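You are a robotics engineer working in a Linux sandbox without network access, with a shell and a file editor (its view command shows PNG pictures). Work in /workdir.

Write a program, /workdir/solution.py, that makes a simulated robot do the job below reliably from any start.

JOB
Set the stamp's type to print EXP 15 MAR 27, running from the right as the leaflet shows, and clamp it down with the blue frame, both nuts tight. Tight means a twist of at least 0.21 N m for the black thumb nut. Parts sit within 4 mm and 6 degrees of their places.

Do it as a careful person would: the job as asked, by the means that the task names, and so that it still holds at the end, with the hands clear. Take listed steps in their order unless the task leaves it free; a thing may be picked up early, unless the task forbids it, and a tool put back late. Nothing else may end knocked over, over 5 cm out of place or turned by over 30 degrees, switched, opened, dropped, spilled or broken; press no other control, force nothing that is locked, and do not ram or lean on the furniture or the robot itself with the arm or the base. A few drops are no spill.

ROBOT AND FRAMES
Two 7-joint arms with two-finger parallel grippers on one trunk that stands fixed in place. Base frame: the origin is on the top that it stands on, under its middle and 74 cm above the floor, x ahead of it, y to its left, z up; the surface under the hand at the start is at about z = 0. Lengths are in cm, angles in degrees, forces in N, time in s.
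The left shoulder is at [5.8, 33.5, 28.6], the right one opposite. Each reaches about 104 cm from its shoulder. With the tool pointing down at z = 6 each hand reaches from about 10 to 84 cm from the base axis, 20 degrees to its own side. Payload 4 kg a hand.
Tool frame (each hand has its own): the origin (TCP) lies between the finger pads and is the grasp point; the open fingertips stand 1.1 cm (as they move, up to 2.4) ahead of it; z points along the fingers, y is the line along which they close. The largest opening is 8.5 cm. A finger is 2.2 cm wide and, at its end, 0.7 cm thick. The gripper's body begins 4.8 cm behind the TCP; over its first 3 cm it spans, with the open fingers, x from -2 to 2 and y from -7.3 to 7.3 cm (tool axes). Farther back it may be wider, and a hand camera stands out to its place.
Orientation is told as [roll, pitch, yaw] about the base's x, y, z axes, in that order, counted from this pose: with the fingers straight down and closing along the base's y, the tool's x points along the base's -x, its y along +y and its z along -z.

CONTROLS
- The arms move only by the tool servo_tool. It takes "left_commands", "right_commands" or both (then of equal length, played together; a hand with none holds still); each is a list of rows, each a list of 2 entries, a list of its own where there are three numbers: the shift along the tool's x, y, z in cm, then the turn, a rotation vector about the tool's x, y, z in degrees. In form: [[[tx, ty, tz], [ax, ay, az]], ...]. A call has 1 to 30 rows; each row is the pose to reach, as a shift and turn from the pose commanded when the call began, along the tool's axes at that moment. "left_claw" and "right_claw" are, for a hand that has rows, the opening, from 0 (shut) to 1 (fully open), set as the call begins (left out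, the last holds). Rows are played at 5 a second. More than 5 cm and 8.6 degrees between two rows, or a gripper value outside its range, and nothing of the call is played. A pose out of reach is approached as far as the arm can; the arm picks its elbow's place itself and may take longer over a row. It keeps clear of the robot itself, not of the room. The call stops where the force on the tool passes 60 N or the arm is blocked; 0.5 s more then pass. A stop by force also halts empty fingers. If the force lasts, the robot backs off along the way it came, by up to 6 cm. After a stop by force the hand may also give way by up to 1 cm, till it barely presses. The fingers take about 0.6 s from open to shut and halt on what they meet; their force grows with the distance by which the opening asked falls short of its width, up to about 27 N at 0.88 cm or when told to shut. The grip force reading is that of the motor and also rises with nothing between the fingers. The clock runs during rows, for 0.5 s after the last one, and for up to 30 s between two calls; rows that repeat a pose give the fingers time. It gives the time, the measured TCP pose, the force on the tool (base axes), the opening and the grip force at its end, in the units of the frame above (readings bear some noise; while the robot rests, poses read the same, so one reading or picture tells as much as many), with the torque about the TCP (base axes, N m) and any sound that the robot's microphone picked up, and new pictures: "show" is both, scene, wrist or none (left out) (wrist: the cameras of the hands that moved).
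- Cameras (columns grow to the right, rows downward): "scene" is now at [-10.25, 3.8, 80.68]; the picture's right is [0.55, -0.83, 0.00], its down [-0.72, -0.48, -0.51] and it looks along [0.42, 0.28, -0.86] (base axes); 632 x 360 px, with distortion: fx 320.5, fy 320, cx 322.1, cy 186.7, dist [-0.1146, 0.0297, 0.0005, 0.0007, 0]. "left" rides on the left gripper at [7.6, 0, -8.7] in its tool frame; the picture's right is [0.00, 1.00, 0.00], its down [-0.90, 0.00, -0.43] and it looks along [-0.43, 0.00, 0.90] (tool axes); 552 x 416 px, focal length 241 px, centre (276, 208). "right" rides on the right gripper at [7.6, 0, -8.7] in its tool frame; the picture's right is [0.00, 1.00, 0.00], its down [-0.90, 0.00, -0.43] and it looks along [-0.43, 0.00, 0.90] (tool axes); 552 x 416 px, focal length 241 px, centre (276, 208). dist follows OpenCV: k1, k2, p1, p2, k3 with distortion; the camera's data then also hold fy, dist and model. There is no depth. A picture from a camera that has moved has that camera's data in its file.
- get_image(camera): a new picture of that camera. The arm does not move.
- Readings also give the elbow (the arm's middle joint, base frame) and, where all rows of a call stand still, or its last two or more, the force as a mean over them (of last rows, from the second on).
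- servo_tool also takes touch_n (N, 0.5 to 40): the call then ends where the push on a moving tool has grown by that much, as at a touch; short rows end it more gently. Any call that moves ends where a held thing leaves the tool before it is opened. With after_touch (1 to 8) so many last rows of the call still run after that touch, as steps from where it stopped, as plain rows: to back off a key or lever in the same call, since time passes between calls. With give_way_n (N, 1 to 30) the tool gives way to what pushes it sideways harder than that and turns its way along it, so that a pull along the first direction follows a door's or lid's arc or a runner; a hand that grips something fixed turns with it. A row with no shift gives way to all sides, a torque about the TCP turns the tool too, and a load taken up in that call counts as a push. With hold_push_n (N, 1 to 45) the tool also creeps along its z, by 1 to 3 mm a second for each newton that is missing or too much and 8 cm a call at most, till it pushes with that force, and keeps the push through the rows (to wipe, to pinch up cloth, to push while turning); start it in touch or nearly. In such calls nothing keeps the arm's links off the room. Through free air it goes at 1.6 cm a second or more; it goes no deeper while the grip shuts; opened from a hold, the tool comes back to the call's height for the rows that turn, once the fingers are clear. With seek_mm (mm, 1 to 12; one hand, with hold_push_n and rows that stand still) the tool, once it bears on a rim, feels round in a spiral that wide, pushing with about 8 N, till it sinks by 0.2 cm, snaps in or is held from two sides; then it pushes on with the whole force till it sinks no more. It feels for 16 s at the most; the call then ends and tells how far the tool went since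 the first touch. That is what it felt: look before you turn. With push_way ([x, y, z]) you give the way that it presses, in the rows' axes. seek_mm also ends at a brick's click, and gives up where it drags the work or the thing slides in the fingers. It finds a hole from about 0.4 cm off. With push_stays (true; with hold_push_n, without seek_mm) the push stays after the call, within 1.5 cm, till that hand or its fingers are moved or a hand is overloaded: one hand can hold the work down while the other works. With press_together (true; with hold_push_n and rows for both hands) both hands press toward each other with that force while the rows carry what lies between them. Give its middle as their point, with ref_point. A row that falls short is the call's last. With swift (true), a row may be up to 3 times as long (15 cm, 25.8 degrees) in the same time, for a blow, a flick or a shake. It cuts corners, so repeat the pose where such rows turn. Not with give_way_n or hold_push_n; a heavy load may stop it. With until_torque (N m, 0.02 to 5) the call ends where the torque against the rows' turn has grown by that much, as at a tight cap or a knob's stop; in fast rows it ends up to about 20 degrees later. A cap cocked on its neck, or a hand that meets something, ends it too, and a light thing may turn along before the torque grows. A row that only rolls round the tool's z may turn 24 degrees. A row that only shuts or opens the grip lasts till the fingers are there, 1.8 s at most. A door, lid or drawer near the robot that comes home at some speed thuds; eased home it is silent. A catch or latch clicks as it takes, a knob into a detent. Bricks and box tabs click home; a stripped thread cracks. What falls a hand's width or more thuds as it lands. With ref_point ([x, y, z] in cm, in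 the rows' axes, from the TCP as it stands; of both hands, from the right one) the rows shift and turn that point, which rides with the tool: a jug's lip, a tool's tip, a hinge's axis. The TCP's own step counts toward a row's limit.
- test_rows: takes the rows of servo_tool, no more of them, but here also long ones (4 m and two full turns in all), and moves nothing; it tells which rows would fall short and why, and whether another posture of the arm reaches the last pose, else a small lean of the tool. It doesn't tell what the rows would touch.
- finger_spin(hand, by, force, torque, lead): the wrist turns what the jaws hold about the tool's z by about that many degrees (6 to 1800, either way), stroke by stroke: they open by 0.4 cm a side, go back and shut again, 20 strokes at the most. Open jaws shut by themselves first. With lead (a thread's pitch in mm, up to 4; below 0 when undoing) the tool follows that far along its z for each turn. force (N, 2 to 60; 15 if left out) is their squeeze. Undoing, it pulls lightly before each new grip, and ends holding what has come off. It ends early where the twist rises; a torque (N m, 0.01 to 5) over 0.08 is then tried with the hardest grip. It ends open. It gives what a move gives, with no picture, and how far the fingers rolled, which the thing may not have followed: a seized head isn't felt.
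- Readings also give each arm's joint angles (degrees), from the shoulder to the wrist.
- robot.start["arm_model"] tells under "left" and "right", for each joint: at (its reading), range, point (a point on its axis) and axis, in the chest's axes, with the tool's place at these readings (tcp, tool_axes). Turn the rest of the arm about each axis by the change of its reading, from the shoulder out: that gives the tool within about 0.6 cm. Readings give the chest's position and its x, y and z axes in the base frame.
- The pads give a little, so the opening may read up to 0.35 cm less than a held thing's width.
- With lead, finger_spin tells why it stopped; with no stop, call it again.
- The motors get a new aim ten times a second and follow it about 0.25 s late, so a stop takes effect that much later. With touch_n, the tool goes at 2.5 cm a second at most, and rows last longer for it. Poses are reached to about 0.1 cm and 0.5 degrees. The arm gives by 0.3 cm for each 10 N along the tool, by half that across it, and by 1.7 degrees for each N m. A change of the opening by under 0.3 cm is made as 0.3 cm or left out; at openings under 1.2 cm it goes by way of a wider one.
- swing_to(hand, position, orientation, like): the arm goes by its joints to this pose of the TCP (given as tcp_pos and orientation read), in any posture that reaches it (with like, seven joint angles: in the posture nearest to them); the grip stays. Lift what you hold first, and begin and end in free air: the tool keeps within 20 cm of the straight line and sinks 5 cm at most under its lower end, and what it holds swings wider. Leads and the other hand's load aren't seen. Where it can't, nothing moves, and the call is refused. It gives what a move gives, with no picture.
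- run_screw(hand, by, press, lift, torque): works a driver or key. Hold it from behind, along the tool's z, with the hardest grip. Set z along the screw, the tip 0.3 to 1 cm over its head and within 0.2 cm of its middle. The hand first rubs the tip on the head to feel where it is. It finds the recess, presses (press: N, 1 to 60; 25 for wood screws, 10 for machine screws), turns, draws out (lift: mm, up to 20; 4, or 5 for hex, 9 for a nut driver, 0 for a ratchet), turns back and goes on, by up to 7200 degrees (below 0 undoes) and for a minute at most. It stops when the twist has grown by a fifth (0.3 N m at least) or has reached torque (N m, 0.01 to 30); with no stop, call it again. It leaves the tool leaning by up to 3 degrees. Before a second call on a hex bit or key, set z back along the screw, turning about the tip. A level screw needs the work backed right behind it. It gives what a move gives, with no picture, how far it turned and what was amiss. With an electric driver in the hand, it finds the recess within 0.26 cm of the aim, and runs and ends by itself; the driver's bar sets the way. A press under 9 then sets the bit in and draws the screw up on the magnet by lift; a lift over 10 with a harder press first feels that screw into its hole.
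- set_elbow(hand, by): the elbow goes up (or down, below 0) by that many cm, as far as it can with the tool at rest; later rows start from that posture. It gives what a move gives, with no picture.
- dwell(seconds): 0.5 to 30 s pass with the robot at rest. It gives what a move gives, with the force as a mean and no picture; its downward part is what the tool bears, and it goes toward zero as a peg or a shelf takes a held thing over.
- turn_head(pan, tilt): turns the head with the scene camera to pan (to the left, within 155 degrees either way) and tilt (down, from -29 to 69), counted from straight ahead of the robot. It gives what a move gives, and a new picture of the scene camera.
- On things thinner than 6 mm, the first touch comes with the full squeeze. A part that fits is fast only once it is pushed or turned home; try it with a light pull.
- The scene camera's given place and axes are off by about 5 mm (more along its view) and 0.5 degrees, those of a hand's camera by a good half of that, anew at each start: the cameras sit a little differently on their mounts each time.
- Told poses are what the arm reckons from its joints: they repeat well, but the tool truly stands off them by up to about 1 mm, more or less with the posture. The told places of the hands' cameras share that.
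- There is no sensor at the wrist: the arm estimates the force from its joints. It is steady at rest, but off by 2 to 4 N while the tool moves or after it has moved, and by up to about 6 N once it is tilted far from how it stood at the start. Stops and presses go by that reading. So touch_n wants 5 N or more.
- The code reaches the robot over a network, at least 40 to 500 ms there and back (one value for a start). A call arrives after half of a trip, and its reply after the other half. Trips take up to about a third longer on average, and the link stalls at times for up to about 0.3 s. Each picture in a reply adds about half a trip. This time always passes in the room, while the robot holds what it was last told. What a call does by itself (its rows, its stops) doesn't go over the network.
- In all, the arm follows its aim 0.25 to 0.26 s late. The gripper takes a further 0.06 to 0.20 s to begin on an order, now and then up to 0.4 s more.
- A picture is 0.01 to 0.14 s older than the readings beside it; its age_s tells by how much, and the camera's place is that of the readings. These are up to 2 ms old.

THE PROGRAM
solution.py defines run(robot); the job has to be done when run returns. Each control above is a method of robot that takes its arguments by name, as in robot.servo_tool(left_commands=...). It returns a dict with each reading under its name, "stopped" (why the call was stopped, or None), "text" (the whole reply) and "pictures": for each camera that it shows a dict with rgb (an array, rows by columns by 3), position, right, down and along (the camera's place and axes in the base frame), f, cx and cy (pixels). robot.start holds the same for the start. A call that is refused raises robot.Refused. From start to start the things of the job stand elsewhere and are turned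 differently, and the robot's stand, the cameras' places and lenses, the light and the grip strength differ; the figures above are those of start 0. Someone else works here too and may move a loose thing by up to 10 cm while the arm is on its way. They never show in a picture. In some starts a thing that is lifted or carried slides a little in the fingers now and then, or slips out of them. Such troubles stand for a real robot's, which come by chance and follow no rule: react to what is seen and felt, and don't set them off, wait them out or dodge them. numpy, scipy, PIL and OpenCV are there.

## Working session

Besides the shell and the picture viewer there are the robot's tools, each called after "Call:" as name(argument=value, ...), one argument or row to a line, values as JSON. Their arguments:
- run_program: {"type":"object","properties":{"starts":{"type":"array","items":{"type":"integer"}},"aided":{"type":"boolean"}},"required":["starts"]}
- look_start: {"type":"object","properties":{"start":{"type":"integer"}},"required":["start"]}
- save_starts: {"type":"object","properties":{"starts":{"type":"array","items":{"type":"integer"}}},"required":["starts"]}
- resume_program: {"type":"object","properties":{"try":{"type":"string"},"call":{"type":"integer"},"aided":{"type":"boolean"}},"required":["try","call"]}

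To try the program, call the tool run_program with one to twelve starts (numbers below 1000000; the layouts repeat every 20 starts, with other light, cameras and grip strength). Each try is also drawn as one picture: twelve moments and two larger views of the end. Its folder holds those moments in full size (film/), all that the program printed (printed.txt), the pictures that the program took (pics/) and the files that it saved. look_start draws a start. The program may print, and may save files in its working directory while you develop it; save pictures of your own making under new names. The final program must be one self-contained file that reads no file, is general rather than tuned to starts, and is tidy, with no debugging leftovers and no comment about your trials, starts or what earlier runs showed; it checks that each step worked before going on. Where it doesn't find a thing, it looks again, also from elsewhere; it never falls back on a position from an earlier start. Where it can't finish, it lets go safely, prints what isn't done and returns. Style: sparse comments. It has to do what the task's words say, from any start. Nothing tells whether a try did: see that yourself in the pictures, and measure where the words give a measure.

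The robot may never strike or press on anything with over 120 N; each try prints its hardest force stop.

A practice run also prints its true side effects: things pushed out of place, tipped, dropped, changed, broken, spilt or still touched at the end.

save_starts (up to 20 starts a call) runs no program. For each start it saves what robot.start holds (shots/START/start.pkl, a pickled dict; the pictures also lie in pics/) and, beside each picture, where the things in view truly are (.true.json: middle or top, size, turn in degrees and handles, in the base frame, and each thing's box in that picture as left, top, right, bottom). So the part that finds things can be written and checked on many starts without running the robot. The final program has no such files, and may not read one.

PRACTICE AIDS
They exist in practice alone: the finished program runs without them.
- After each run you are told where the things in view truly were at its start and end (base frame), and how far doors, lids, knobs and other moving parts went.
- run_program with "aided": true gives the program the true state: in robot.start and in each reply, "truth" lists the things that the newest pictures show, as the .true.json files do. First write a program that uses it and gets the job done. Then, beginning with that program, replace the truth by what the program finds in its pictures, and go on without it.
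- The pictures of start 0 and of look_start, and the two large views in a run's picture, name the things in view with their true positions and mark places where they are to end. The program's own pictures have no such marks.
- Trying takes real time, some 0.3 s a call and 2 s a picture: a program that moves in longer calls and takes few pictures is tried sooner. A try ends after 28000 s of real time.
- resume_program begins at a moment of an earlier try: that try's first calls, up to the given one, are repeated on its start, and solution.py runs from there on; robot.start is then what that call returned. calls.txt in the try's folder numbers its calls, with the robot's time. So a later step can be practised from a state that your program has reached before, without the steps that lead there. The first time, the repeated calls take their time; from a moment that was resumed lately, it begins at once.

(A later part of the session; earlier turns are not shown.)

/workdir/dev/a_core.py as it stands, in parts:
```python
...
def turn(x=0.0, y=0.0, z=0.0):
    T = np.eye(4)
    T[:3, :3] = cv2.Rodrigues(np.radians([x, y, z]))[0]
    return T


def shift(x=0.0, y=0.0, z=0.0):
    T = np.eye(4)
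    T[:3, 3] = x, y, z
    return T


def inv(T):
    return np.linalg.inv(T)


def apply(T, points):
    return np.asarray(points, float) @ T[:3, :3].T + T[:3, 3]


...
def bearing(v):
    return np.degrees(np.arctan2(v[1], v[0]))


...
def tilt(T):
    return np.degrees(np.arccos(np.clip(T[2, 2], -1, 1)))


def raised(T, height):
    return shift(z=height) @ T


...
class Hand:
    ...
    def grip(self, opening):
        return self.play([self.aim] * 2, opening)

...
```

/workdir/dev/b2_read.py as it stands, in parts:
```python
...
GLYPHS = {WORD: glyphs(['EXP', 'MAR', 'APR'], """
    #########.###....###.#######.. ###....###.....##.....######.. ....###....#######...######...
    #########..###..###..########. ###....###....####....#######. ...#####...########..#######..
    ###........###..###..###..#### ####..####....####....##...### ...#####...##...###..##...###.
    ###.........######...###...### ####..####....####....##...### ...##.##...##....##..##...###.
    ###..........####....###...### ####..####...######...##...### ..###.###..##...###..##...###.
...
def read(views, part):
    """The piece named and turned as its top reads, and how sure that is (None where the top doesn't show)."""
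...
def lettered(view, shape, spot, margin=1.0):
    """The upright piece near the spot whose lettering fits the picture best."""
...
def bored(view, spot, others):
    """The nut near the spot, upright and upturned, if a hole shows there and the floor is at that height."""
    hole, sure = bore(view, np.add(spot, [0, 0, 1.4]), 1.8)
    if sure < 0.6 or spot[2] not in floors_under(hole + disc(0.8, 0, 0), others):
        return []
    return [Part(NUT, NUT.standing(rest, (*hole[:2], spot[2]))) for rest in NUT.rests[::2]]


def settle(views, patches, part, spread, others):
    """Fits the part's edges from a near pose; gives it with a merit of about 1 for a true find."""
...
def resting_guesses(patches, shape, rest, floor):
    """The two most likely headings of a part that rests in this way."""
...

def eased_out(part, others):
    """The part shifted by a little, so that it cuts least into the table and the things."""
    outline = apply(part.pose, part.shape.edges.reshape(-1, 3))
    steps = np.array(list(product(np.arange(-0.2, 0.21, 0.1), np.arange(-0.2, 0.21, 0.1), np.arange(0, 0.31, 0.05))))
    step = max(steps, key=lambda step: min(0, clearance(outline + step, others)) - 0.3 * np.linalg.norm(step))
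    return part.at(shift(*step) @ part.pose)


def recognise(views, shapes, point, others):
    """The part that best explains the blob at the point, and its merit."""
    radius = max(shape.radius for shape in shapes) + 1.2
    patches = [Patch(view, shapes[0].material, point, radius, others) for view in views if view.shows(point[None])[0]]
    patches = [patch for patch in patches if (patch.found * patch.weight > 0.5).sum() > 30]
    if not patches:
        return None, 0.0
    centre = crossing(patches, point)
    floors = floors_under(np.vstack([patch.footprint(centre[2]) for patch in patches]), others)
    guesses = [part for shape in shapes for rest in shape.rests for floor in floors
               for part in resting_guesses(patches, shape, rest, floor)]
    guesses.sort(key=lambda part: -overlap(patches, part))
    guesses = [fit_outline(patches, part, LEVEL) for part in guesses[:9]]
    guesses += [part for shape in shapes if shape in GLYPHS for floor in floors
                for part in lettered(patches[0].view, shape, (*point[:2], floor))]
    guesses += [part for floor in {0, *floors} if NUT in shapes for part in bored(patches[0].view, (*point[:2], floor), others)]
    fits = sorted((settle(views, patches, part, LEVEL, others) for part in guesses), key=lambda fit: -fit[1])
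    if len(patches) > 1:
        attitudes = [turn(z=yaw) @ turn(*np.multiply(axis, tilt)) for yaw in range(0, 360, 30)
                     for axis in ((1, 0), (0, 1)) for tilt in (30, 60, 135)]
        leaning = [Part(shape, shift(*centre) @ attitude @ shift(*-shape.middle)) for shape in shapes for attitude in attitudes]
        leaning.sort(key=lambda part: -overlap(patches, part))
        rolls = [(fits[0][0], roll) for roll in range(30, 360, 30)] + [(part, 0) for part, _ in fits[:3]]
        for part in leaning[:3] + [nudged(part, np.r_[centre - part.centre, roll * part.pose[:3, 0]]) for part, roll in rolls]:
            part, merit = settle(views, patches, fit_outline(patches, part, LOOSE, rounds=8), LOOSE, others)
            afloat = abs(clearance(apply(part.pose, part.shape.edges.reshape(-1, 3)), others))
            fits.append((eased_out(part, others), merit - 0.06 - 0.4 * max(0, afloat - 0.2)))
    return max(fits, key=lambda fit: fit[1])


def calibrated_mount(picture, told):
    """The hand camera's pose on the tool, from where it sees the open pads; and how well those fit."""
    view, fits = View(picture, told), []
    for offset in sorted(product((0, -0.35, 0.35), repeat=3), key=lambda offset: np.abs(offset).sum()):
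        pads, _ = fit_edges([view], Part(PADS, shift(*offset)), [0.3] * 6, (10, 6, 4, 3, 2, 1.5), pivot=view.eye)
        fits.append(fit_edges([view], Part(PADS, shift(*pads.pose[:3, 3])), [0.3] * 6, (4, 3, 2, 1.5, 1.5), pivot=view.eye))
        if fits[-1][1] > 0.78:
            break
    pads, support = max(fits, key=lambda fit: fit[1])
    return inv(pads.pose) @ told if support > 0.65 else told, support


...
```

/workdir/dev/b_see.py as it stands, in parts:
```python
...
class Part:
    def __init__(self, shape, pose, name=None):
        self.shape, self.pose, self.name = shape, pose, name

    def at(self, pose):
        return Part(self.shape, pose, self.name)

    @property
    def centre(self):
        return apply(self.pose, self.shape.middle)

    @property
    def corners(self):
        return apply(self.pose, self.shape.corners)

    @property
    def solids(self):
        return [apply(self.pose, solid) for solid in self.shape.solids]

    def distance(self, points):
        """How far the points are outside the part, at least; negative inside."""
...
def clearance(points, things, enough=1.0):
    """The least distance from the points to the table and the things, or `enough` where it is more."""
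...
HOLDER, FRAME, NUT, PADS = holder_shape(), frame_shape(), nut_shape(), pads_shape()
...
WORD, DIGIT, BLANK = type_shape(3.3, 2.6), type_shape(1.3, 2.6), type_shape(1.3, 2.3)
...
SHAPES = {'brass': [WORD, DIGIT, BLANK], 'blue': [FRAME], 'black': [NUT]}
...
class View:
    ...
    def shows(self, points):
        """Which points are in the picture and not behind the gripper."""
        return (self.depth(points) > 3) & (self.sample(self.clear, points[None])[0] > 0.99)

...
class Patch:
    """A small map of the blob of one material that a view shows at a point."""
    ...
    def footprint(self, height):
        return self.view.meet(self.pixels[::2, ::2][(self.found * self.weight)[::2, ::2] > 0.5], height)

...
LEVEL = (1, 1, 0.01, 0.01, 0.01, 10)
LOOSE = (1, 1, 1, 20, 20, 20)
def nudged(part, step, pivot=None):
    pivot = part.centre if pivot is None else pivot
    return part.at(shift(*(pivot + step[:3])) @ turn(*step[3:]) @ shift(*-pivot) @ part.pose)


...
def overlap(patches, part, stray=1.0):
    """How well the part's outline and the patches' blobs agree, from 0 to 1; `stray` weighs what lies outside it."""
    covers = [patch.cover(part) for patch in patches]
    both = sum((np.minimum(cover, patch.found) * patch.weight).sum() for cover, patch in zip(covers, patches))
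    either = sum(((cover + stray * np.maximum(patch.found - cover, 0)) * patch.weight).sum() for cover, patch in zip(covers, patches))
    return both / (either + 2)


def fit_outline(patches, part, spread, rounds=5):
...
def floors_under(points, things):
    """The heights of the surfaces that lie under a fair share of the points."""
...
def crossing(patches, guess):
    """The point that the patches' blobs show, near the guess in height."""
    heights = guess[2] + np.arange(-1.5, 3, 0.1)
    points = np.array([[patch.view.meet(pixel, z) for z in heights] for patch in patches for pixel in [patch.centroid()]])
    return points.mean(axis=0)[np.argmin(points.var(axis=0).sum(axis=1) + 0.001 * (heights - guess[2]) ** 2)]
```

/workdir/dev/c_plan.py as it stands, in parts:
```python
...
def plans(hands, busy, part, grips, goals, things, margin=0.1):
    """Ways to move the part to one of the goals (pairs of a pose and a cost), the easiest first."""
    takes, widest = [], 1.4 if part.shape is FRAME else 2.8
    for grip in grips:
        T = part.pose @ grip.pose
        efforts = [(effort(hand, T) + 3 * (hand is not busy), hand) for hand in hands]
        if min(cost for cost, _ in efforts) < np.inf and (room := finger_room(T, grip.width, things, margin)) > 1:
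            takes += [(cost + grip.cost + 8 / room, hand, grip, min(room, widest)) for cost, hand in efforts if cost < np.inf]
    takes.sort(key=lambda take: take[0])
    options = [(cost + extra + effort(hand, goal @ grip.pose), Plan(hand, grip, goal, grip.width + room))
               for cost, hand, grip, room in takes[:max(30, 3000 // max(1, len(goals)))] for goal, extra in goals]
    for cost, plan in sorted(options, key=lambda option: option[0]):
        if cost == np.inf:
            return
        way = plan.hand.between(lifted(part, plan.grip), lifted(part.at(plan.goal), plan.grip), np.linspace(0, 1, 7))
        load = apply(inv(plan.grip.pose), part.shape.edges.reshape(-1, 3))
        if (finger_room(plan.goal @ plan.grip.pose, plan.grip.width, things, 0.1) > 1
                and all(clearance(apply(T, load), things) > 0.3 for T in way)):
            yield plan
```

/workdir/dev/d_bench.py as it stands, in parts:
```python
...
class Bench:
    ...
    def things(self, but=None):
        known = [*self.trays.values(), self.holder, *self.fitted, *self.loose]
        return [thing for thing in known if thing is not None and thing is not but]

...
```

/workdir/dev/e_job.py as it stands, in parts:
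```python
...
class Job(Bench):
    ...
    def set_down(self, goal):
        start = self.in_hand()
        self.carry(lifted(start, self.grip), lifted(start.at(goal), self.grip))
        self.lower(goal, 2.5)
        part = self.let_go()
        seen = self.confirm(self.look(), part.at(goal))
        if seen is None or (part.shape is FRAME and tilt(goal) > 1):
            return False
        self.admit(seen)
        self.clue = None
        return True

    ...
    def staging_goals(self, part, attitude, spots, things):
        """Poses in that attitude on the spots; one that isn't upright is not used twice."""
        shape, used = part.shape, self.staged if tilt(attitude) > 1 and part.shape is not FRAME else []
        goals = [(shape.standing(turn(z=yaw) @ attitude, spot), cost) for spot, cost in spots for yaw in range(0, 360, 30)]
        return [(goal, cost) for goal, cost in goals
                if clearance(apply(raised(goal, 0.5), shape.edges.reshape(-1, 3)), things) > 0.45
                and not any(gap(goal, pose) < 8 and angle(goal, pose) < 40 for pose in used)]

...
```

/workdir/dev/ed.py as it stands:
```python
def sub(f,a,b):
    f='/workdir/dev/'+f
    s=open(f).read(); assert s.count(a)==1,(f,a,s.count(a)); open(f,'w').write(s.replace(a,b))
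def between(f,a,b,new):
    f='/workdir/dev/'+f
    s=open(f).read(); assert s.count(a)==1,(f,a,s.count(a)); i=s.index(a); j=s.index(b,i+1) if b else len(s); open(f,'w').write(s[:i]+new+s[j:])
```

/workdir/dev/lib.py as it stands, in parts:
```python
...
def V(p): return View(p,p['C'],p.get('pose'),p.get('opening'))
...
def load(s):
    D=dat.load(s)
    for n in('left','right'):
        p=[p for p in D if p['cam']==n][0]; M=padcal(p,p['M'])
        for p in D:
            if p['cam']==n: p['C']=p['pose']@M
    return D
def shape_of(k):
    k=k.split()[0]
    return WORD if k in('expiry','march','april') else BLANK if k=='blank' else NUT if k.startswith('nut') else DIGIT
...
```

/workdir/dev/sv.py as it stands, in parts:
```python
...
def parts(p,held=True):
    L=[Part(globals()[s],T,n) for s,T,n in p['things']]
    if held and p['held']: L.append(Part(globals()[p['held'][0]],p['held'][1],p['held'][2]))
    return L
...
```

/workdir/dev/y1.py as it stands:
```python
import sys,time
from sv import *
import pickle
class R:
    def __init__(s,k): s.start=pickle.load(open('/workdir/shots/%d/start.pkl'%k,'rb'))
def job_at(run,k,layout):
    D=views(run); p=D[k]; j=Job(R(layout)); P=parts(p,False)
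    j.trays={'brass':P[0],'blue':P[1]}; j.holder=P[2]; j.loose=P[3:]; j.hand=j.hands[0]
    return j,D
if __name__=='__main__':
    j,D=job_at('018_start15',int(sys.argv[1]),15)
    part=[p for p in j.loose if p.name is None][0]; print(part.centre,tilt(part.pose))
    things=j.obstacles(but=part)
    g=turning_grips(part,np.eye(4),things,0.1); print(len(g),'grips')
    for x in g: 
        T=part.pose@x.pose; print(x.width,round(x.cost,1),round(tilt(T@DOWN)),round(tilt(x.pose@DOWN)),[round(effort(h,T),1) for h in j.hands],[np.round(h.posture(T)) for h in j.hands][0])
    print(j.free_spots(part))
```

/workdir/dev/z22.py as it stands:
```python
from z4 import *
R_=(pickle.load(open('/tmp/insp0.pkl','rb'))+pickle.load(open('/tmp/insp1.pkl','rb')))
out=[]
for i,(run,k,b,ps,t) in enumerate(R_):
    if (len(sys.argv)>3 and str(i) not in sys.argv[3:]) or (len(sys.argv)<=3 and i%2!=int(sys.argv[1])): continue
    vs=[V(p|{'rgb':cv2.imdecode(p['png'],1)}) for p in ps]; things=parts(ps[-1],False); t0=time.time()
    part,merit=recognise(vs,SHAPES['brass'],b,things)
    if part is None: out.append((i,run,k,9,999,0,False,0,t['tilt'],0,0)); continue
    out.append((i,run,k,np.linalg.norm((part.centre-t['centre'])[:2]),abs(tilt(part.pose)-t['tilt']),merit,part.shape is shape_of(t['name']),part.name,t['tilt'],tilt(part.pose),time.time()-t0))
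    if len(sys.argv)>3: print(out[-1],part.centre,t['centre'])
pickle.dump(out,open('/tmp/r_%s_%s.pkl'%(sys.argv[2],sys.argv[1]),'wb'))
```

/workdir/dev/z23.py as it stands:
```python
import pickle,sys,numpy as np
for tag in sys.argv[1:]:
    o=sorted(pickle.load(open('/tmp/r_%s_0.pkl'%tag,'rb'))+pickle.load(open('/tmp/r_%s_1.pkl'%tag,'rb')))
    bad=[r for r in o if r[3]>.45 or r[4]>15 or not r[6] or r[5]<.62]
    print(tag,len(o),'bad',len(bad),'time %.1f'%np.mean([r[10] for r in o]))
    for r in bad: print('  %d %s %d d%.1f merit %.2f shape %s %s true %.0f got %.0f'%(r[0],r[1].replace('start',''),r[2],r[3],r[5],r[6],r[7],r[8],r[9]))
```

```bash
cd /workdir/dev; cat > z25.py <<'E'
from z4 import *
import lib
R_=(pickle.load(open('/tmp/insp0.pkl','rb'))+pickle.load(open('/tmp/insp1.pkl','rb')))
_s=lib.settle
def st(views,patches,part,spread,others):
    p,m=_s(views,patches,part,spread,others); lib.PP=patches
    if m>.75: print('   from %.0f/%.0f -> %s tilt %.0f yaw %.0f %s ov %.2f merit %.2f afloat %.2f read %s'%(tilt(part.pose),bearing(part.pose[:,0]),p.centre.round(2),tilt(p.pose),bearing(p.pose[:,0]),p.name,overlap(patches,p),m,clearance(apply(p.pose,p.shape.edges.reshape(-1,3)),others),read(views,p)[1]))
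    return p,m
lib.settle=st
for i in map(int,sys.argv[1:]):
    run,k,b,ps,t=R_[i]; vs=[V(p|{'rgb':cv2.imdecode(p['png'],1)}) for p in ps]; th=parts(ps[-1],False)
    print(i,t['centre'],t['yaw'],t['tilt'],b); recognise(vs,SHAPES['brass'],b,th); print(' truth:')
    sh=shape_of(t['name'])
    for s in (1,-1):
        st(vs,lib.PP,Part(sh,shift(*t['centre'])@turn(z=t['yaw'])@turn(x=s*t['tilt'])@shift(*-sh.middle)),LOOSE,th)
E
python z25.py 70 69
```

```text
70 [24.7, -10.2, 3.3] -90.0 17 [ 24.42 -10.2    1.8 ]
   from 0/92 -> [ 25.01 -10.16   2.7 ] tilt 0 yaw 84 None ov 0.91 merit 0.91 afloat -0.16 read 0.25417092
   from 102/94 -> [ 24.71 -10.08   2.45] tilt 102 yaw 87 None ov 0.91 merit 1.03 afloat -0.56 read None
   from 102/-84 -> [ 24.73 -10.1    2.45] tilt 102 yaw -85 None ov 0.92 merit 1.02 afloat -0.48 read None
   from 180/-101 -> [ 25.15 -10.3    2.7 ] tilt 180 yaw -90 None ov 0.89 merit 1.01 afloat -0.03 read None
   from 0/-105 -> [ 25.01 -10.18   2.7 ] tilt 0 yaw -96 None ov 0.91 merit 0.92 afloat -0.16 read 0.25536034
   from 90/-96 -> [ 25.15 -10.42   3.05] tilt 90 yaw -87 None ov 0.86 merit 0.84 afloat -0.12 read 0.26918495
   from 180/-139 -> [ 25.33 -10.34   2.7 ] tilt 180 yaw -132 None ov 0.85 merit 0.93 afloat -0.51 read None
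   from 90/87 -> [ 25.3  -10.38   3.05] tilt 90 yaw 77 None ov 0.85 merit 0.94 afloat -0.24 read None
   from 90/96 -> [ 25.09 -10.23   2.32] tilt 90 yaw 90 None ov 0.77 merit 0.87 afloat -0.07 read None
   from 145/-88 -> [25.   -9.96  1.68] tilt 145 yaw -95 None ov 0.92 merit 1.04 afloat -0.66 read None
   from 20/93 -> [24.85 -9.88  1.63] tilt 21 yaw 84 None ov 0.92 merit 0.90 afloat -0.69 read 0.24504279
   from 19/93 -> [ 24.98 -10.01   1.9 ] tilt 17 yaw 102 None ov 0.91 merit 0.89 afloat -0.69 read 0.23233992
   from 148/94 -> [25.13 -9.8   1.57] tilt 141 yaw 105 None ov 0.92 merit 1.03 afloat -0.67 read None
   from 171/90 -> [ 25.03 -10.15   1.95] tilt 168 yaw 90 None ov 0.91 merit 1.07 afloat -0.68 read None
   from 164/89 -> [24.96 -9.84  1.95] tilt 156 yaw 88 None ov 0.89 merit 1.00 afloat -0.69 read None
   from 144/93 -> [ 25.   -10.01   1.77] tilt 142 yaw 87 None ov 0.92 merit 1.03 afloat -0.69 read None
   from 107/87 -> [24.6  -9.81  1.42] tilt 107 yaw 86 None ov 0.92 merit 1.04 afloat -0.70 read None
   from 89/92 -> [24.57 -9.8   1.68] tilt 91 yaw 84 None ov 0.89 merit 1.02 afloat -0.69 read None
   from 6/89 -> [ 25.09 -10.16   2.21] tilt 4 yaw 90 None ov 0.91 merit 0.90 afloat -0.61 read 0.15104578
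   from 13/91 -> [ 24.83 -10.02   1.86] tilt 14 yaw 88 None ov 0.92 merit 0.91 afloat -0.70 read 0.21399708
   from 13/91 -> [ 24.83 -10.03   1.86] tilt 14 yaw 88 None ov 0.92 merit 0.91 afloat -0.69 read 0.21488357
   from 20/92 -> [24.89 -9.98  1.8 ] tilt 24 yaw 93 None ov 0.93 merit 0.93 afloat -0.67 read 0.27010128
   from 39/91 -> [ 24.9  -10.11   1.94] tilt 40 yaw 99 None ov 0.92 merit 0.92 afloat -0.69 read 0.30169073
   from 110/92 -> [25.33 -9.77  1.5 ] tilt 109 yaw 90 None ov 0.90 merit 1.01 afloat -0.69 read None
   from 121/-92 -> [24.59 -9.72  1.25] tilt 119 yaw -93 None ov 0.91 merit 1.03 afloat -0.70 read None
   from 174/-90 -> [ 25.03 -10.17   2.01] tilt 176 yaw -90 None ov 0.91 merit 1.03 afloat -0.70 read None
 truth:
   from 17/-90 -> [ 24.73 -10.2    3.26] tilt 17 yaw -90 MAR ov 0.86 merit 1.15 afloat -0.05 read 0.77139133
69 [24.5, -9.7, 3.0] -89.0 51 [ 24.42 -10.2    1.8 ]
   from 180/91 -> [25.03 -9.57  2.6 ] tilt 180 yaw 91 None ov 0.93 merit 1.03 afloat -0.02 read None
   from 0/85 -> [25.11 -9.62  2.6 ] tilt 0 yaw 93 None ov 0.91 merit 0.86 afloat -0.19 read 0.24301262
   from 102/-113 -> [24.91 -9.6   2.35] tilt 102 yaw -113 None ov 0.92 merit 1.00 afloat -0.57 read None
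   from 102/68 -> [25.04 -9.77  2.35] tilt 102 yaw 79 None ov 0.90 merit 0.99 afloat -0.55 read None
   from 90/86 -> [25.08 -9.5   2.59] tilt 90 yaw 77 None ov 0.85 merit 0.83 afloat -0.38 read 0.32569692
   from 0/114 -> [24.86 -9.66  2.6 ] tilt 0 yaw 121 None ov 0.87 merit 0.80 afloat -0.54 read 0.2099775
   from 90/-92 -> [25.1  -9.44  2.95] tilt 90 yaw -101 None ov 0.84 merit 0.90 afloat -0.31 read None
   from 180/112 -> [25.16 -9.55  2.6 ] tilt 180 yaw 103 None ov 0.92 merit 1.00 afloat -0.21 read None
   from 66/87 -> [25.03 -9.51  2.56] tilt 65 yaw 102 None ov 0.92 merit 0.86 afloat -0.69 read 0.17037427
   from 140/103 -> [24.92 -9.63  2.6 ] tilt 140 yaw 93 None ov 0.92 merit 1.02 afloat -0.68 read None
   from 49/69 -> [24.91 -9.65  2.61] tilt 49 yaw 68 None ov 0.93 merit 0.88 afloat -0.70 read 0.2213518
   from 158/89 -> [24.9  -9.4   2.85] tilt 151 yaw 88 None ov 0.94 merit 1.05 afloat -0.28 read None
   from 132/93 -> [24.85 -9.3   3.26] tilt 134 yaw 83 None ov 0.94 merit 1.05 afloat -0.12 read None
   from 55/87 -> [24.73 -9.52  3.12] tilt 56 yaw 90 None ov 0.92 merit 1.07 afloat 0.07 read None
   from 47/93 -> [24.82 -9.36  3.3 ] tilt 51 yaw 84 None ov 0.93 merit 1.05 afloat 0.12 read None
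   from 46/98 -> [24.95 -9.49  3.16] tilt 39 yaw 90 None ov 0.94 merit 0.90 afloat -0.01 read 0.24653482
   from 19/98 -> [25.   -9.62  2.62] tilt 22 yaw 93 None ov 0.93 merit 0.88 afloat -0.58 read 0.19969994
   from 42/85 -> [24.78 -9.67  2.52] tilt 42 yaw 92 None ov 0.92 merit 0.88 afloat -0.54 read 0.17927589
   from 60/100 -> [25.22 -9.34  3.4 ] tilt 60 yaw 110 None ov 0.92 merit 0.93 afloat -0.10 read 0.35581332
   from 115/84 -> [25.38 -9.23  3.39] tilt 114 yaw 85 None ov 0.94 merit 1.04 afloat -0.21 read None
   from 114/85 -> [25.36 -9.22  3.4 ] tilt 114 yaw 86 None ov 0.94 merit 1.04 afloat -0.18 read None
   from 122/84 -> [25.44 -9.46  3.26] tilt 122 yaw 94 None ov 0.91 merit 0.99 afloat -0.22 read None
   from 170/92 -> [24.87 -9.47  2.74] tilt 168 yaw 98 None ov 0.93 merit 1.04 afloat -0.19 read None
   from 172/92 -> [24.96 -9.44  2.86] tilt 171 yaw 91 None ov 0.94 merit 1.05 afloat 0.03 read None
   from 129/-110 -> [25.05 -9.28  3.22] tilt 129 yaw -109 None ov 0.94 merit 1.02 afloat -0.24 read None
 truth:
   from 51/-89 -> [24.55 -9.65  3.02] tilt 50 yaw -89 None ov 0.90 merit 1.12 afloat 0.01 read None
```

```bash
cd /workdir/dev; awk '/LOOK114/{f=1} f' ../runs/028_start336/log.txt | grep -E 'LOOK|inspect|confirm (MAR|None)|T march|blob|\* plan|gripped|mishap|lowered|snatch|drag' | sed -e 's/ \[.*LOOK/ LOOK/' | cut -c1-120 | tr '\n' ';' | sed -e 's/;#[0-9]* [0-9]*s servo . LOOK/ L/g' -e 's/;  /\n/g' | awk '/^T/{t=$0; next} {if(t)print t; t=""; print}' | head -90
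```

```text
#652 938s servo l LOOK114  
* confirm None None [33.97 -6.40 1.30] [-0.04 0.01 0.00] 6.30 0.88
* gripped 3.33 3.30 0.04 0.00
T march type [14.0, -6.3, 1.0] 1.0 102
* lowered None [-0.00 -0.14 0.03] [0.80 0.50 -0.20] L115  
* confirm None None [13.93 -6.15 1.30] [-0.07 0.14 0.00] 8.83 0.81
* plan None left lean 0.00 0.00 width 3.30 6.10 cost 0.00 L116  
* confirm None None [13.97 -6.16 1.30] [0.04 -0.01 0.00] 8.29 0.88
T march type [13.9, -6.3, 1.0] 1.0 102
* gripped 3.27 3.30 -0.05 0.02
T march type [14.0, -6.5, 1.0] 0.0 102
* lowered None [0.03 0.05 -0.00] [0.70 2.90 -0.70] L117  
* confirm None None [13.95 -6.34 1.30] [-0.05 -0.05 0.00] 0.68 0.90
* plan None left lean 0.00 0.00 width 3.30 6.10 cost 0.00 L118  
* confirm None None [13.91 -6.41 1.30] [-0.04 -0.07 0.00] 2.65 0.84
T march type [13.9, -6.5, 1.0] 2.0 102
* gripped 3.33 3.30 0.08 0.01
T march type [14.1, -6.5, 1.1] 0.0 101
* lowered None [-0.05 0.04 0.05] [0.80 2.70 -1.00]
T march type [14.1, -6.5, 1.0] 0.0 102 L119  
* confirm None None [14.00 -6.35 1.30] [-0.00 -0.06 0.00] 1.87 0.86
* plan None left lean 0.00 0.00 width 3.30 6.10 cost 0.00 L120  
* confirm None None [13.98 -6.38 1.30] [-0.02 -0.03 0.00] 0.32 0.86
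T march type [14.0, -6.4, 1.0] 3.0 102
* gripped 3.33 3.30 -0.01 0.01
T march type [14.1, -6.4, 1.0] 1.0 101
* lowered None [-0.05 0.00 -0.00] [1.00 2.40 0.30]
T march type [14.1, -6.4, 1.0] 1.0 102 L121  
* confirm None None [14.02 -6.23 1.30] [0.02 0.06 0.00] 2.40 0.84
* plan None left lean 0.00 0.00 width 3.30 6.10 cost 0.00 L122  
* confirm None None [14.04 -6.23 1.30] [0.02 0.00 0.00] 4.49 0.89
T march type [14.1, -6.4, 1.0] -3.0 101
* gripped 3.33 3.30 -0.02 0.06
T march type [14.0, -6.5, 1.0] -1.0 101
* lowered None [0.01 0.00 0.01] [-0.20 0.80 -1.70]
T march type [14.0, -6.5, 1.0] 0.0 102 L123  
* confirm None None [14.00 -6.32 1.30] [-0.00 -0.03 0.00] 0.34 0.86
* plan None left lean 0.00 0.00 width 3.30 6.10 cost 0.00 L124  
* confirm None None [14.02 -6.36 1.30] [0.02 -0.04 0.00] 2.92 0.89
T march type [14.0, -6.5, 1.0] -1.0 102
* gripped 3.33 3.30 0.00 0.03
T march type [14.0, -6.4, 1.0] 1.0 102
* lowered None [-0.00 -0.02 0.01] [1.20 1.00 -0.70] L125  
* confirm None None [14.03 -6.32 1.30] [0.03 -0.03 0.00] 0.14 0.86
* plan None left lean 0.00 0.00 width 3.30 6.10 cost 0.00 L126  
* confirm None None [13.98 -6.28 1.30] [-0.05 0.03 0.00] 2.54 0.86
T march type [14.0, -6.4, 1.0] 3.0 102
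* gripped 3.27 3.30 0.01 0.06
T march type [14.1, -6.5, 1.0] 0.0 102
* lowered None [-0.06 -0.01 0.01] [0.20 1.70 -1.90] L127  
* confirm None None [14.02 -6.31 1.30] [0.02 -0.02 0.00] 0.15 0.84
* plan None left lean 0.00 0.00 width 3.30 6.10 cost 0.00 L128  
* confirm None None [13.99 -6.34 1.30] [-0.03 -0.03 0.00] 0.05 0.82
T march type [14.0, -6.5, 1.0] 0.0 102
* gripped 3.27 3.30 -0.01 0.04
T march type [14.0, -6.5, 1.0] 0.0 102
* lowered None [0.01 0.02 0.04] [1.30 1.40 -1.10] L129  
* confirm None None [14.00 -6.33 1.30] [0.00 -0.04 0.00] 0.48 0.87
* plan None left lean 0.00 0.00 width 3.30 6.10 cost 0.00 L130  
* confirm None None [13.98 -6.32 1.30] [-0.03 0.01 0.00] 1.73 0.84
T march type [14.0, -6.5, 1.0] -1.0 102
* gripped 3.27 3.30 0.05 0.10
T march type [14.0, -6.5, 1.0] 0.0 103
* lowered None [0.00 0.01 0.31] [0.50 0.80 0.60]
T march type [14.0, -6.5, 1.0] 0.0 102 L131  
* confirm None None [13.95 -6.33 1.30] [-0.05 -0.04 0.00] 0.99 0.84
* plan None left lean 0.00 0.00 width 3.30 6.10 cost 0.00 L132  
* confirm None None [13.89 -6.30 1.30] [-0.05 0.03 0.00] 0.00 0.84
T march type [13.9, -6.5, 1.0] 1.0 101
* gripped 3.27 3.30 -0.02 0.05
T march type [14.0, -6.4, 1.0] 0.0 101
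* lowered None [0.01 -0.02 0.03] [0.70 1.00 -0.50]
T march type [14.0, -6.5, 1.0] 0.0 102 L133  
* confirm None None [13.97 -6.29 1.30] [-0.03 0.00 0.00] 0.86 0.82
* plan None left lean 0.00 0.00 width 3.30 6.10 cost 0.00 L134  
* confirm None None [13.99 -6.29 1.30] [0.02 -0.00 0.00] 0.24 0.89
* gripped 3.33 3.30 -0.03 0.02
T march type [14.0, -6.4, 1.0] -1.0 102
* lowered None [-0.02 0.00 0.04] [-0.40 1.60 -2.60]
T march type [14.1, -6.4, 1.0] 0.0 102 L135  
* confirm None None [14.00 -6.32 1.30] [0.00 -0.03 0.00] 0.35 0.84;
```

```bash
cd /workdir/dev; python - <<'E'
from ed import *
sub('e_job.py',"if seen is None or (part.shape is FRAME and tilt(goal) > 1):","if seen is None or seen.name is None or (part.shape is FRAME and tilt(goal) > 1):")
between('b2_read.py','def eased_out(','def calibrated_mount','''def eased_out(part, others):
    """The part shifted by a little, so that it cuts least into the table and the things."""
    steps = np.array(list(product(np.arange(-0.2, 0.21, 0.1), np.arange(-0.2, 0.21, 0.1), np.arange(0, 0.31, 0.05))))
    outline = part.outline
    step = max(steps, key=lambda step: min(0, clearance(outline + step, others)) - 0.3 * np.linalg.norm(step))
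    return part.at(shift(*step) @ part.pose)


def landed(part, eye, others):
    """The part moved along the line of sight to where it first bears on something."""
    outline, sight = part.outline, (eye - part.centre) / (eye[2] - part.centre[2])
    heights = np.arange(4.0, -0.1, -0.1) - outline[:, 2].min()
    height = next(height for height in heights if clearance(outline + height * sight, others) < -0.05 or height == heights[-1])
    return part.at(shift(*(height * sight)) @ part.pose)


def recognise(views, shapes, point, others):
    """The part that best explains the blob at the point, and its merit."""
    radius = max(shape.radius for shape in shapes) + 1.2
    patches = [Patch(view, shapes[0].material, point, radius, others) for view in views if view.shows(point[None])[0]]
    patches = [patch for patch in patches if (patch.found * patch.weight > 0.5).sum() > 30]
    if not patches:
        return None, 0.0
    centre = crossing(patches, point)
    floors = floors_under(np.vstack([patch.footprint(centre[2]) for patch in patches]), others)
    guesses = [part for shape in shapes for rest in shape.rests for floor in floors
               for part in resting_guesses(patches, shape, rest, floor)]
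    guesses.sort(key=lambda part: -overlap(patches, part))
    guesses = [fit_outline(patches, part, LEVEL) for part in guesses[:9]]
    guesses += [part for shape in shapes if shape in GLYPHS for floor in floors
                for part in lettered(patches[0].view, shape, (*point[:2], floor))]
    guesses += [part for floor in {0, *floors} if NUT in shapes for part in bored(patches[0].view, (*point[:2], floor), others)]
    fits = sorted((settle(views, patches, part, LEVEL, others) for part in guesses), key=lambda fit: -fit[1])
    if len(patches) > 1:
        attitudes = [turn(z=yaw) @ turn(*np.multiply(axis, tilt)) for yaw in range(0, 360, 30)
                     for axis in ((1, 0), (0, 1)) for tilt in (30, 60, 135)]
        leaning = [Part(shape, shift(*centre) @ attitude @ shift(*-shape.middle)) for shape in shapes for attitude in attitudes]
        leaning.sort(key=lambda part: -overlap(patches, part))
        best = fits[0][0]
        rolls = [(best, 35), (best, -35)] + [(part, 0) for part, _ in fits[:3]]
        guesses = leaning[:3] + [nudged(part, np.r_[centre - part.centre, roll * part.pose[:3, 0]]) for part, roll in rolls]
        guesses = [fit_outline(patches, part, LOOSE, rounds=8) for part in guesses]
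        if best.shape is WORD:
            rolled = [nudged(best, np.r_[0, 0, 0, roll * best.pose[:3, 0]]) for roll in range(0, 360, 15)]
            guesses += [landed(part, patches[0].view.eye, others) for part in rolled]
        fits = [(part, merit + 0.4 * min(0, clearance(part.outline, others) + 0.3)) for part, merit in fits]
        for part in guesses:
            part, merit = settle(views, patches, part, LOOSE, others)
            fits.append((part, merit - 0.06 - 0.4 * max(0, abs(clearance(part.outline, others)) - 0.2)))
    part, merit = max(fits, key=lambda fit: fit[1])
    return part if any(abs(tilt(part.pose) - tilt(rest)) < 0.1 for rest in part.shape.rests) else eased_out(part, others), merit


''')
sub('b_see.py','''    @property
    def solids(self):''','''    @property
    def outline(self):
        return apply(self.pose, self.shape.edges.reshape(-1, 3))

    @property
    def solids(self):''')
sub('e_job.py',"outline = apply(part.pose, part.shape.edges.reshape(-1, 3))\n        least","outline = part.outline\n        least")
sub('e_job.py',"clearance(apply(raised(goal, 0.5), shape.edges.reshape(-1, 3)), things)","clearance(part.at(raised(goal, 0.5)).outline, things)")
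sub('c_plan.py',"load = apply(inv(plan.grip.pose), part.shape.edges.reshape(-1, 3))","load = part.at(inv(plan.grip.pose)).outline")
E
export OMP_NUM_THREADS=1 OPENBLAS_NUM_THREADS=1; python z22.py 0 b & python z22.py 1 b; wait; python z23.py b
```

```text
b 74 bad 14 time 2.4
  1 018_4 24 d0.1 merit 0.88 shape False None true 0 got 0
  2 018_4 28 d0.2 merit 0.94 shape False 4 true 0 got 0
  14 024_88 44 d0.6 merit 0.88 shape True None true 90 got 149
  15 024_88 50 d0.3 merit 0.92 shape True None true 90 got 135
  18 024_95 18 d0.4 merit 0.67 shape False None true 102 got 0
  19 024_95 37 d0.5 merit 0.71 shape False blank true 102 got 0
  30 027_311 12 d0.9 merit 0.65 shape True None true 102 got 147
  44 023_66 10 d0.6 merit 0.97 shape True None true 42 got 102
  46 023_68 29 d0.5 merit 0.90 shape True None true 90 got 150
  47 023_68 41 d0.6 merit 0.78 shape True None true 90 got 133
  48 023_70 22 d0.4 merit 0.95 shape False None true 58 got 90
  50 024_90 29 d0.6 merit 0.67 shape False None true 0 got 156
  51 024_90 34 d0.5 merit 0.68 shape False None true 0 got 116
  69 028_336 85 d0.5 merit 1.03 shape True None true 51 got 180
```

```bash
cd /workdir/dev; sed -i 's/if m>.75:/if m>.95:/' z25.py; python z25.py 44 48 69 | cut -c1-130
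```

```text
44 [24.5, 3.6, 3.1] -90.0 42 [24.33  4.09  1.8 ]
   from 102/91 -> [25.13  3.65  2.45] tilt 102 yaw 94 None ov 0.89 merit 0.99 afloat -0.36 read None
   from 102/-91 -> [24.59  3.68  2.45] tilt 102 yaw -102 None ov 0.86 merit 0.96 afloat -0.57 read None
   from 147/-92 -> [24.65  3.64  2.26] tilt 151 yaw -91 None ov 0.90 merit 1.04 afloat -0.69 read None
   from 128/97 -> [24.72  3.49  2.81] tilt 126 yaw 89 None ov 0.88 merit 1.02 afloat -0.38 read None
   from 128/97 -> [24.72  3.49  2.8 ] tilt 126 yaw 89 None ov 0.88 merit 1.03 afloat -0.39 read None
   from 117/96 -> [25.    3.54  2.83] tilt 112 yaw 84 None ov 0.88 merit 1.01 afloat -0.56 read None
   from 93/-89 -> [24.65  3.55  2.72] tilt 93 yaw -97 None ov 0.86 merit 0.95 afloat -0.57 read None
   from 148/-92 -> [24.65  3.65  2.25] tilt 151 yaw -90 None ov 0.90 merit 1.04 afloat -0.70 read None
   from 102/94 -> [25.24  3.42  3.29] tilt 104 yaw 92 None ov 0.86 merit 0.97 afloat -0.22 read None
   from 168/94 -> [25.14  3.52  2.92] tilt 169 yaw 91 None ov 0.85 merit 0.96 afloat 0.02 read None
   from 63/94 -> [25.22  3.3   3.33] tilt 64 yaw 84 None ov 0.86 merit 0.96 afloat -0.18 read None
 truth:
   from 42/-90 -> [24.56  3.54  3.11] tilt 40 yaw -90 EXP ov 0.87 merit 1.16 afloat -0.09 read 0.7742897
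48 [24.7, -1.9, 3.0] -90.0 58 [24.58 -2.23  1.8 ]
   from 180/-179 -> [25.48 -1.27  2.7 ] tilt 180 yaw 168 None ov 0.89 merit 0.99 afloat -0.51 read None
   from 102/-178 -> [25.53 -1.63  2.45] tilt 102 yaw -168 None ov 0.91 merit 0.97 afloat -0.53 read None
   from 90/-84 -> [25.06 -1.66  2.6 ] tilt 90 yaw -87 None ov 0.90 merit 0.95 afloat -0.02 read None
   from 90/179 -> [25.42 -1.35  3.05] tilt 90 yaw -178 None ov 0.90 merit 0.96 afloat -0.55 read None
   from 180/107 -> [25.41 -1.95  2.7 ] tilt 180 yaw 107 None ov 0.91 merit 0.98 afloat -0.45 read None
   from 102/5 -> [25.45 -1.86  2.45] tilt 102 yaw 13 None ov 0.92 merit 0.97 afloat -0.54 read None
   from 134/-176 -> [25.27 -1.59  1.88] tilt 134 yaw 176 None ov 0.92 merit 1.02 afloat -0.69 read None
   from 160/-2 -> [24.4  -1.73  1.79] tilt 157 yaw -3 None ov 0.91 merit 1.04 afloat -0.69 read None
   from 159/-2 -> [24.41 -1.64  1.84] tilt 153 yaw -4 None ov 0.91 merit 1.01 afloat -0.68 read None
   from 158/-174 -> [24.37 -1.72  1.45] tilt 157 yaw 171 None ov 0.89 merit 0.97 afloat -0.68 read None
   from 169/-175 -> [24.91 -1.73  1.76] tilt 174 yaw 179 None ov 0.93 merit 1.04 afloat -0.68 read None
   from 160/94 -> [24.97 -2.51  1.83] tilt 152 yaw 105 None ov 0.89 merit 0.97 afloat -0.69 read None
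   from 82/3 -> [24.3  -1.9   1.73] tilt 83 yaw -1 None ov 0.91 merit 1.03 afloat -0.68 read None
 truth:
   from 58/-90 -> [24.73 -1.84  2.98] tilt 57 yaw -91 None ov 0.90 merit 1.10 afloat -0.12 read None
69 [24.5, -9.7, 3.0] -89.0 51 [ 24.42 -10.2    1.8 ]
   from 180/91 -> [25.03 -9.57  2.6 ] tilt 180 yaw 91 None ov 0.93 merit 1.03 afloat -0.02 read None
   from 102/-113 -> [24.91 -9.6   2.35] tilt 102 yaw -113 None ov 0.92 merit 1.00 afloat -0.57 read None
   from 102/68 -> [25.04 -9.77  2.35] tilt 102 yaw 79 None ov 0.90 merit 0.99 afloat -0.55 read None
   from 180/112 -> [25.16 -9.55  2.6 ] tilt 180 yaw 103 None ov 0.92 merit 1.00 afloat -0.21 read None
   from 140/103 -> [24.92 -9.63  2.6 ] tilt 140 yaw 93 None ov 0.92 merit 1.02 afloat -0.68 read None
   from 159/90 -> [24.9  -9.45  2.74] tilt 153 yaw 86 None ov 0.94 merit 1.04 afloat -0.29 read None
   from 116/84 -> [25.36 -9.23  3.38] tilt 115 yaw 86 None ov 0.94 merit 1.04 afloat -0.21 read None
   from 170/92 -> [24.87 -9.47  2.74] tilt 168 yaw 98 None ov 0.93 merit 1.04 afloat -0.19 read None
   from 172/92 -> [24.96 -9.44  2.86] tilt 171 yaw 91 None ov 0.94 merit 1.05 afloat 0.03 read None
   from 129/-110 -> [25.05 -9.28  3.22] tilt 129 yaw -109 None ov 0.94 merit 1.02 afloat -0.24 read None
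   from 180/91 -> [25.1  -9.56  2.49] tilt 176 yaw 91 None ov 0.93 merit 1.06 afloat -0.20 read None
   from 165/91 -> [25.02 -9.54  2.55] tilt 160 yaw 91 None ov 0.94 merit 1.04 afloat -0.32 read None
   from 150/91 -> [25.06 -9.37  2.88] tilt 151 yaw 88 None ov 0.94 merit 1.04 afloat -0.14 read None
   from 135/91 -> [25.08 -9.37  2.93] tilt 134 yaw 83 None ov 0.94 merit 1.03 afloat -0.04 read None
   from 120/91 -> [25.07 -9.33  3.04] tilt 117 yaw 98 None ov 0.93 merit 1.02 afloat -0.25 read None
   from 105/91 -> [25.11 -9.21  3.47] tilt 103 yaw 91 None ov 0.93 merit 1.03 afloat -0.04 read None
   from 90/91 -> [25.16 -9.22  3.4 ] tilt 88 yaw 91 None ov 0.93 merit 1.04 afloat -0.33 read None
   from 75/91 -> [25.23 -9.17  3.68] tilt 79 yaw 92 None ov 0.91 merit 1.02 afloat -0.19 read None
   from 60/91 -> [25.12 -9.26  3.27] tilt 65 yaw 82 None ov 0.93 merit 1.03 afloat -0.18 read None
   from 90/91 -> [25.15 -9.26  3.31] tilt 94 yaw 90 None ov 0.91 merit 1.02 afloat -0.16 read None
   from 105/91 -> [25.14 -9.18  3.39] tilt 104 yaw 91 None ov 0.90 merit 1.02 afloat -0.15 read None
   from 120/91 -> [25.19 -9.32  3.29] tilt 117 yaw 81 None ov 0.94 merit 1.04 afloat -0.17 read None
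   from 135/91 -> [25.05 -9.56  2.7 ] tilt 137 yaw 94 None ov 0.92 merit 1.01 afloat -0.30 read None
   from 150/91 -> [25.16 -9.32  3.33] tilt 150 yaw 90 None ov 0.92 merit 1.02 afloat -0.04 read None
   from 165/91 -> [25.2  -9.29  3.38] tilt 161 yaw 102 None ov 0.90 merit 1.02 afloat -0.15 read None
 truth:
   from 51/-89 -> [24.55 -9.65  3.02] tilt 50 yaw -89 None ov 0.90 merit 1.12 afloat 0.01 read None
```

```bash
cd /workdir/dev; ls; wc -l a_core.py b_see.py b2_read.py c_plan.py d_bench.py e_job.py; cat build.py; cat faults.txt; ls /workdir/runs | tail -20
```

```text
a_core.py
b2_read.py
b_see.py
base.py
build.py
c_aided.py
c_plan.py
crops.py
d_bench.py
d_collect.py
dat.py
dbg.py
e1.py
e2.py
e3.py
e4.py
e5.py
e6.py
e7.py
e_job.py
ed.py
f_faults.py
faults.txt
fit0.py
fl.sh
fm.sh
g1.pkl
g1.py
g2.py
g3.py
lib.py
mg.py
mkf.py
mont.py
res.py
sm.py
sv.py
t1.py
t10.py
t11.py
t12.py
t13.py
t2.py
t3.py
t4.py
t5.py
t6.py
t7.py
t8.py
t9.py
vis.py
w1.py
x1.py
y1.py
y2.py
y3.py
y4.out
y4.py
y5.py
y6.py
y7.py
y8.py
y9.py
z1.py
z10.py
z11.py
z12.py
z13.py
z14.py
z15.py
z16.py
z17.py
z18.py
z19.py
z2.py
z20.py
z21.py
z22.py
z23.py
z24.py
z25.py
z3.py
z4.py
z5.py
z6.py
z7.py
z8.py
z9.py
  245 a_core.py
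  446 b_see.py
  215 b2_read.py
  151 c_plan.py
  302 d_bench.py
  519 e_job.py
 1878 total
import sys,re
s=''.join(open('/workdir/dev/%s.py'%f).read() for f in('a_core','b_see','b2_read','c_plan','d_bench','e_job'))
if 'final' in sys.argv:
    s=''.join(l for l in s.splitlines(True) if not re.match(r'\s*note\(',l))
else:
    s+=open('/workdir/dev/dbg.py').read()
    for f in sys.argv[1:]: s+=open('/workdir/dev/%s.py'%f).read()
open('/workdir/solution.py','w').write(s); compile(s,'solution.py','exec'); print(len(s.splitlines()),'lines')
{331:[('EXP','drop',0.18,(0,0),(40,0,0)),('5','drop',0.25,(0,0),(45,0,0))],
 322:[('EXP','drop',0.2,(0,0),(40,0,0)),('any','drag'),('MAR','drop',0.3,(0,0),(-40,0,0))],
 323:[('blank','drop',0.2,(0,0),(45,0,0)),('any','drag'),('2','drop',0.85,(0,0),(40,0,0))],
 336:[('1','drop',0.15,(0,0),(40,0,0)),('7','drop',0.9,(0,2.5),(40,0,0)),('any','drag')],
 329:[('EXP','drop',0.3,(0,0),(-40,0,0)),('1','drop',0.95,(0,-3),(0,40,0))],
 188:[('frame','drop',1.0,(-3,0),(0,0,0)),('frame','drop',1.0,(0,2),(0,0,0))],
 195:[('frame','drop',0.62,(0,0),(0,0,0))],
 311:[]}
026_start188
026_start195
026_start196
026_start198
027_start302
027_start303
027_start307
027_start309
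027_start311
027_start312
027_start314
027_start316
028_start188
028_start195
028_start311
028_start322
028_start323
028_start329
028_start331
028_start336
```

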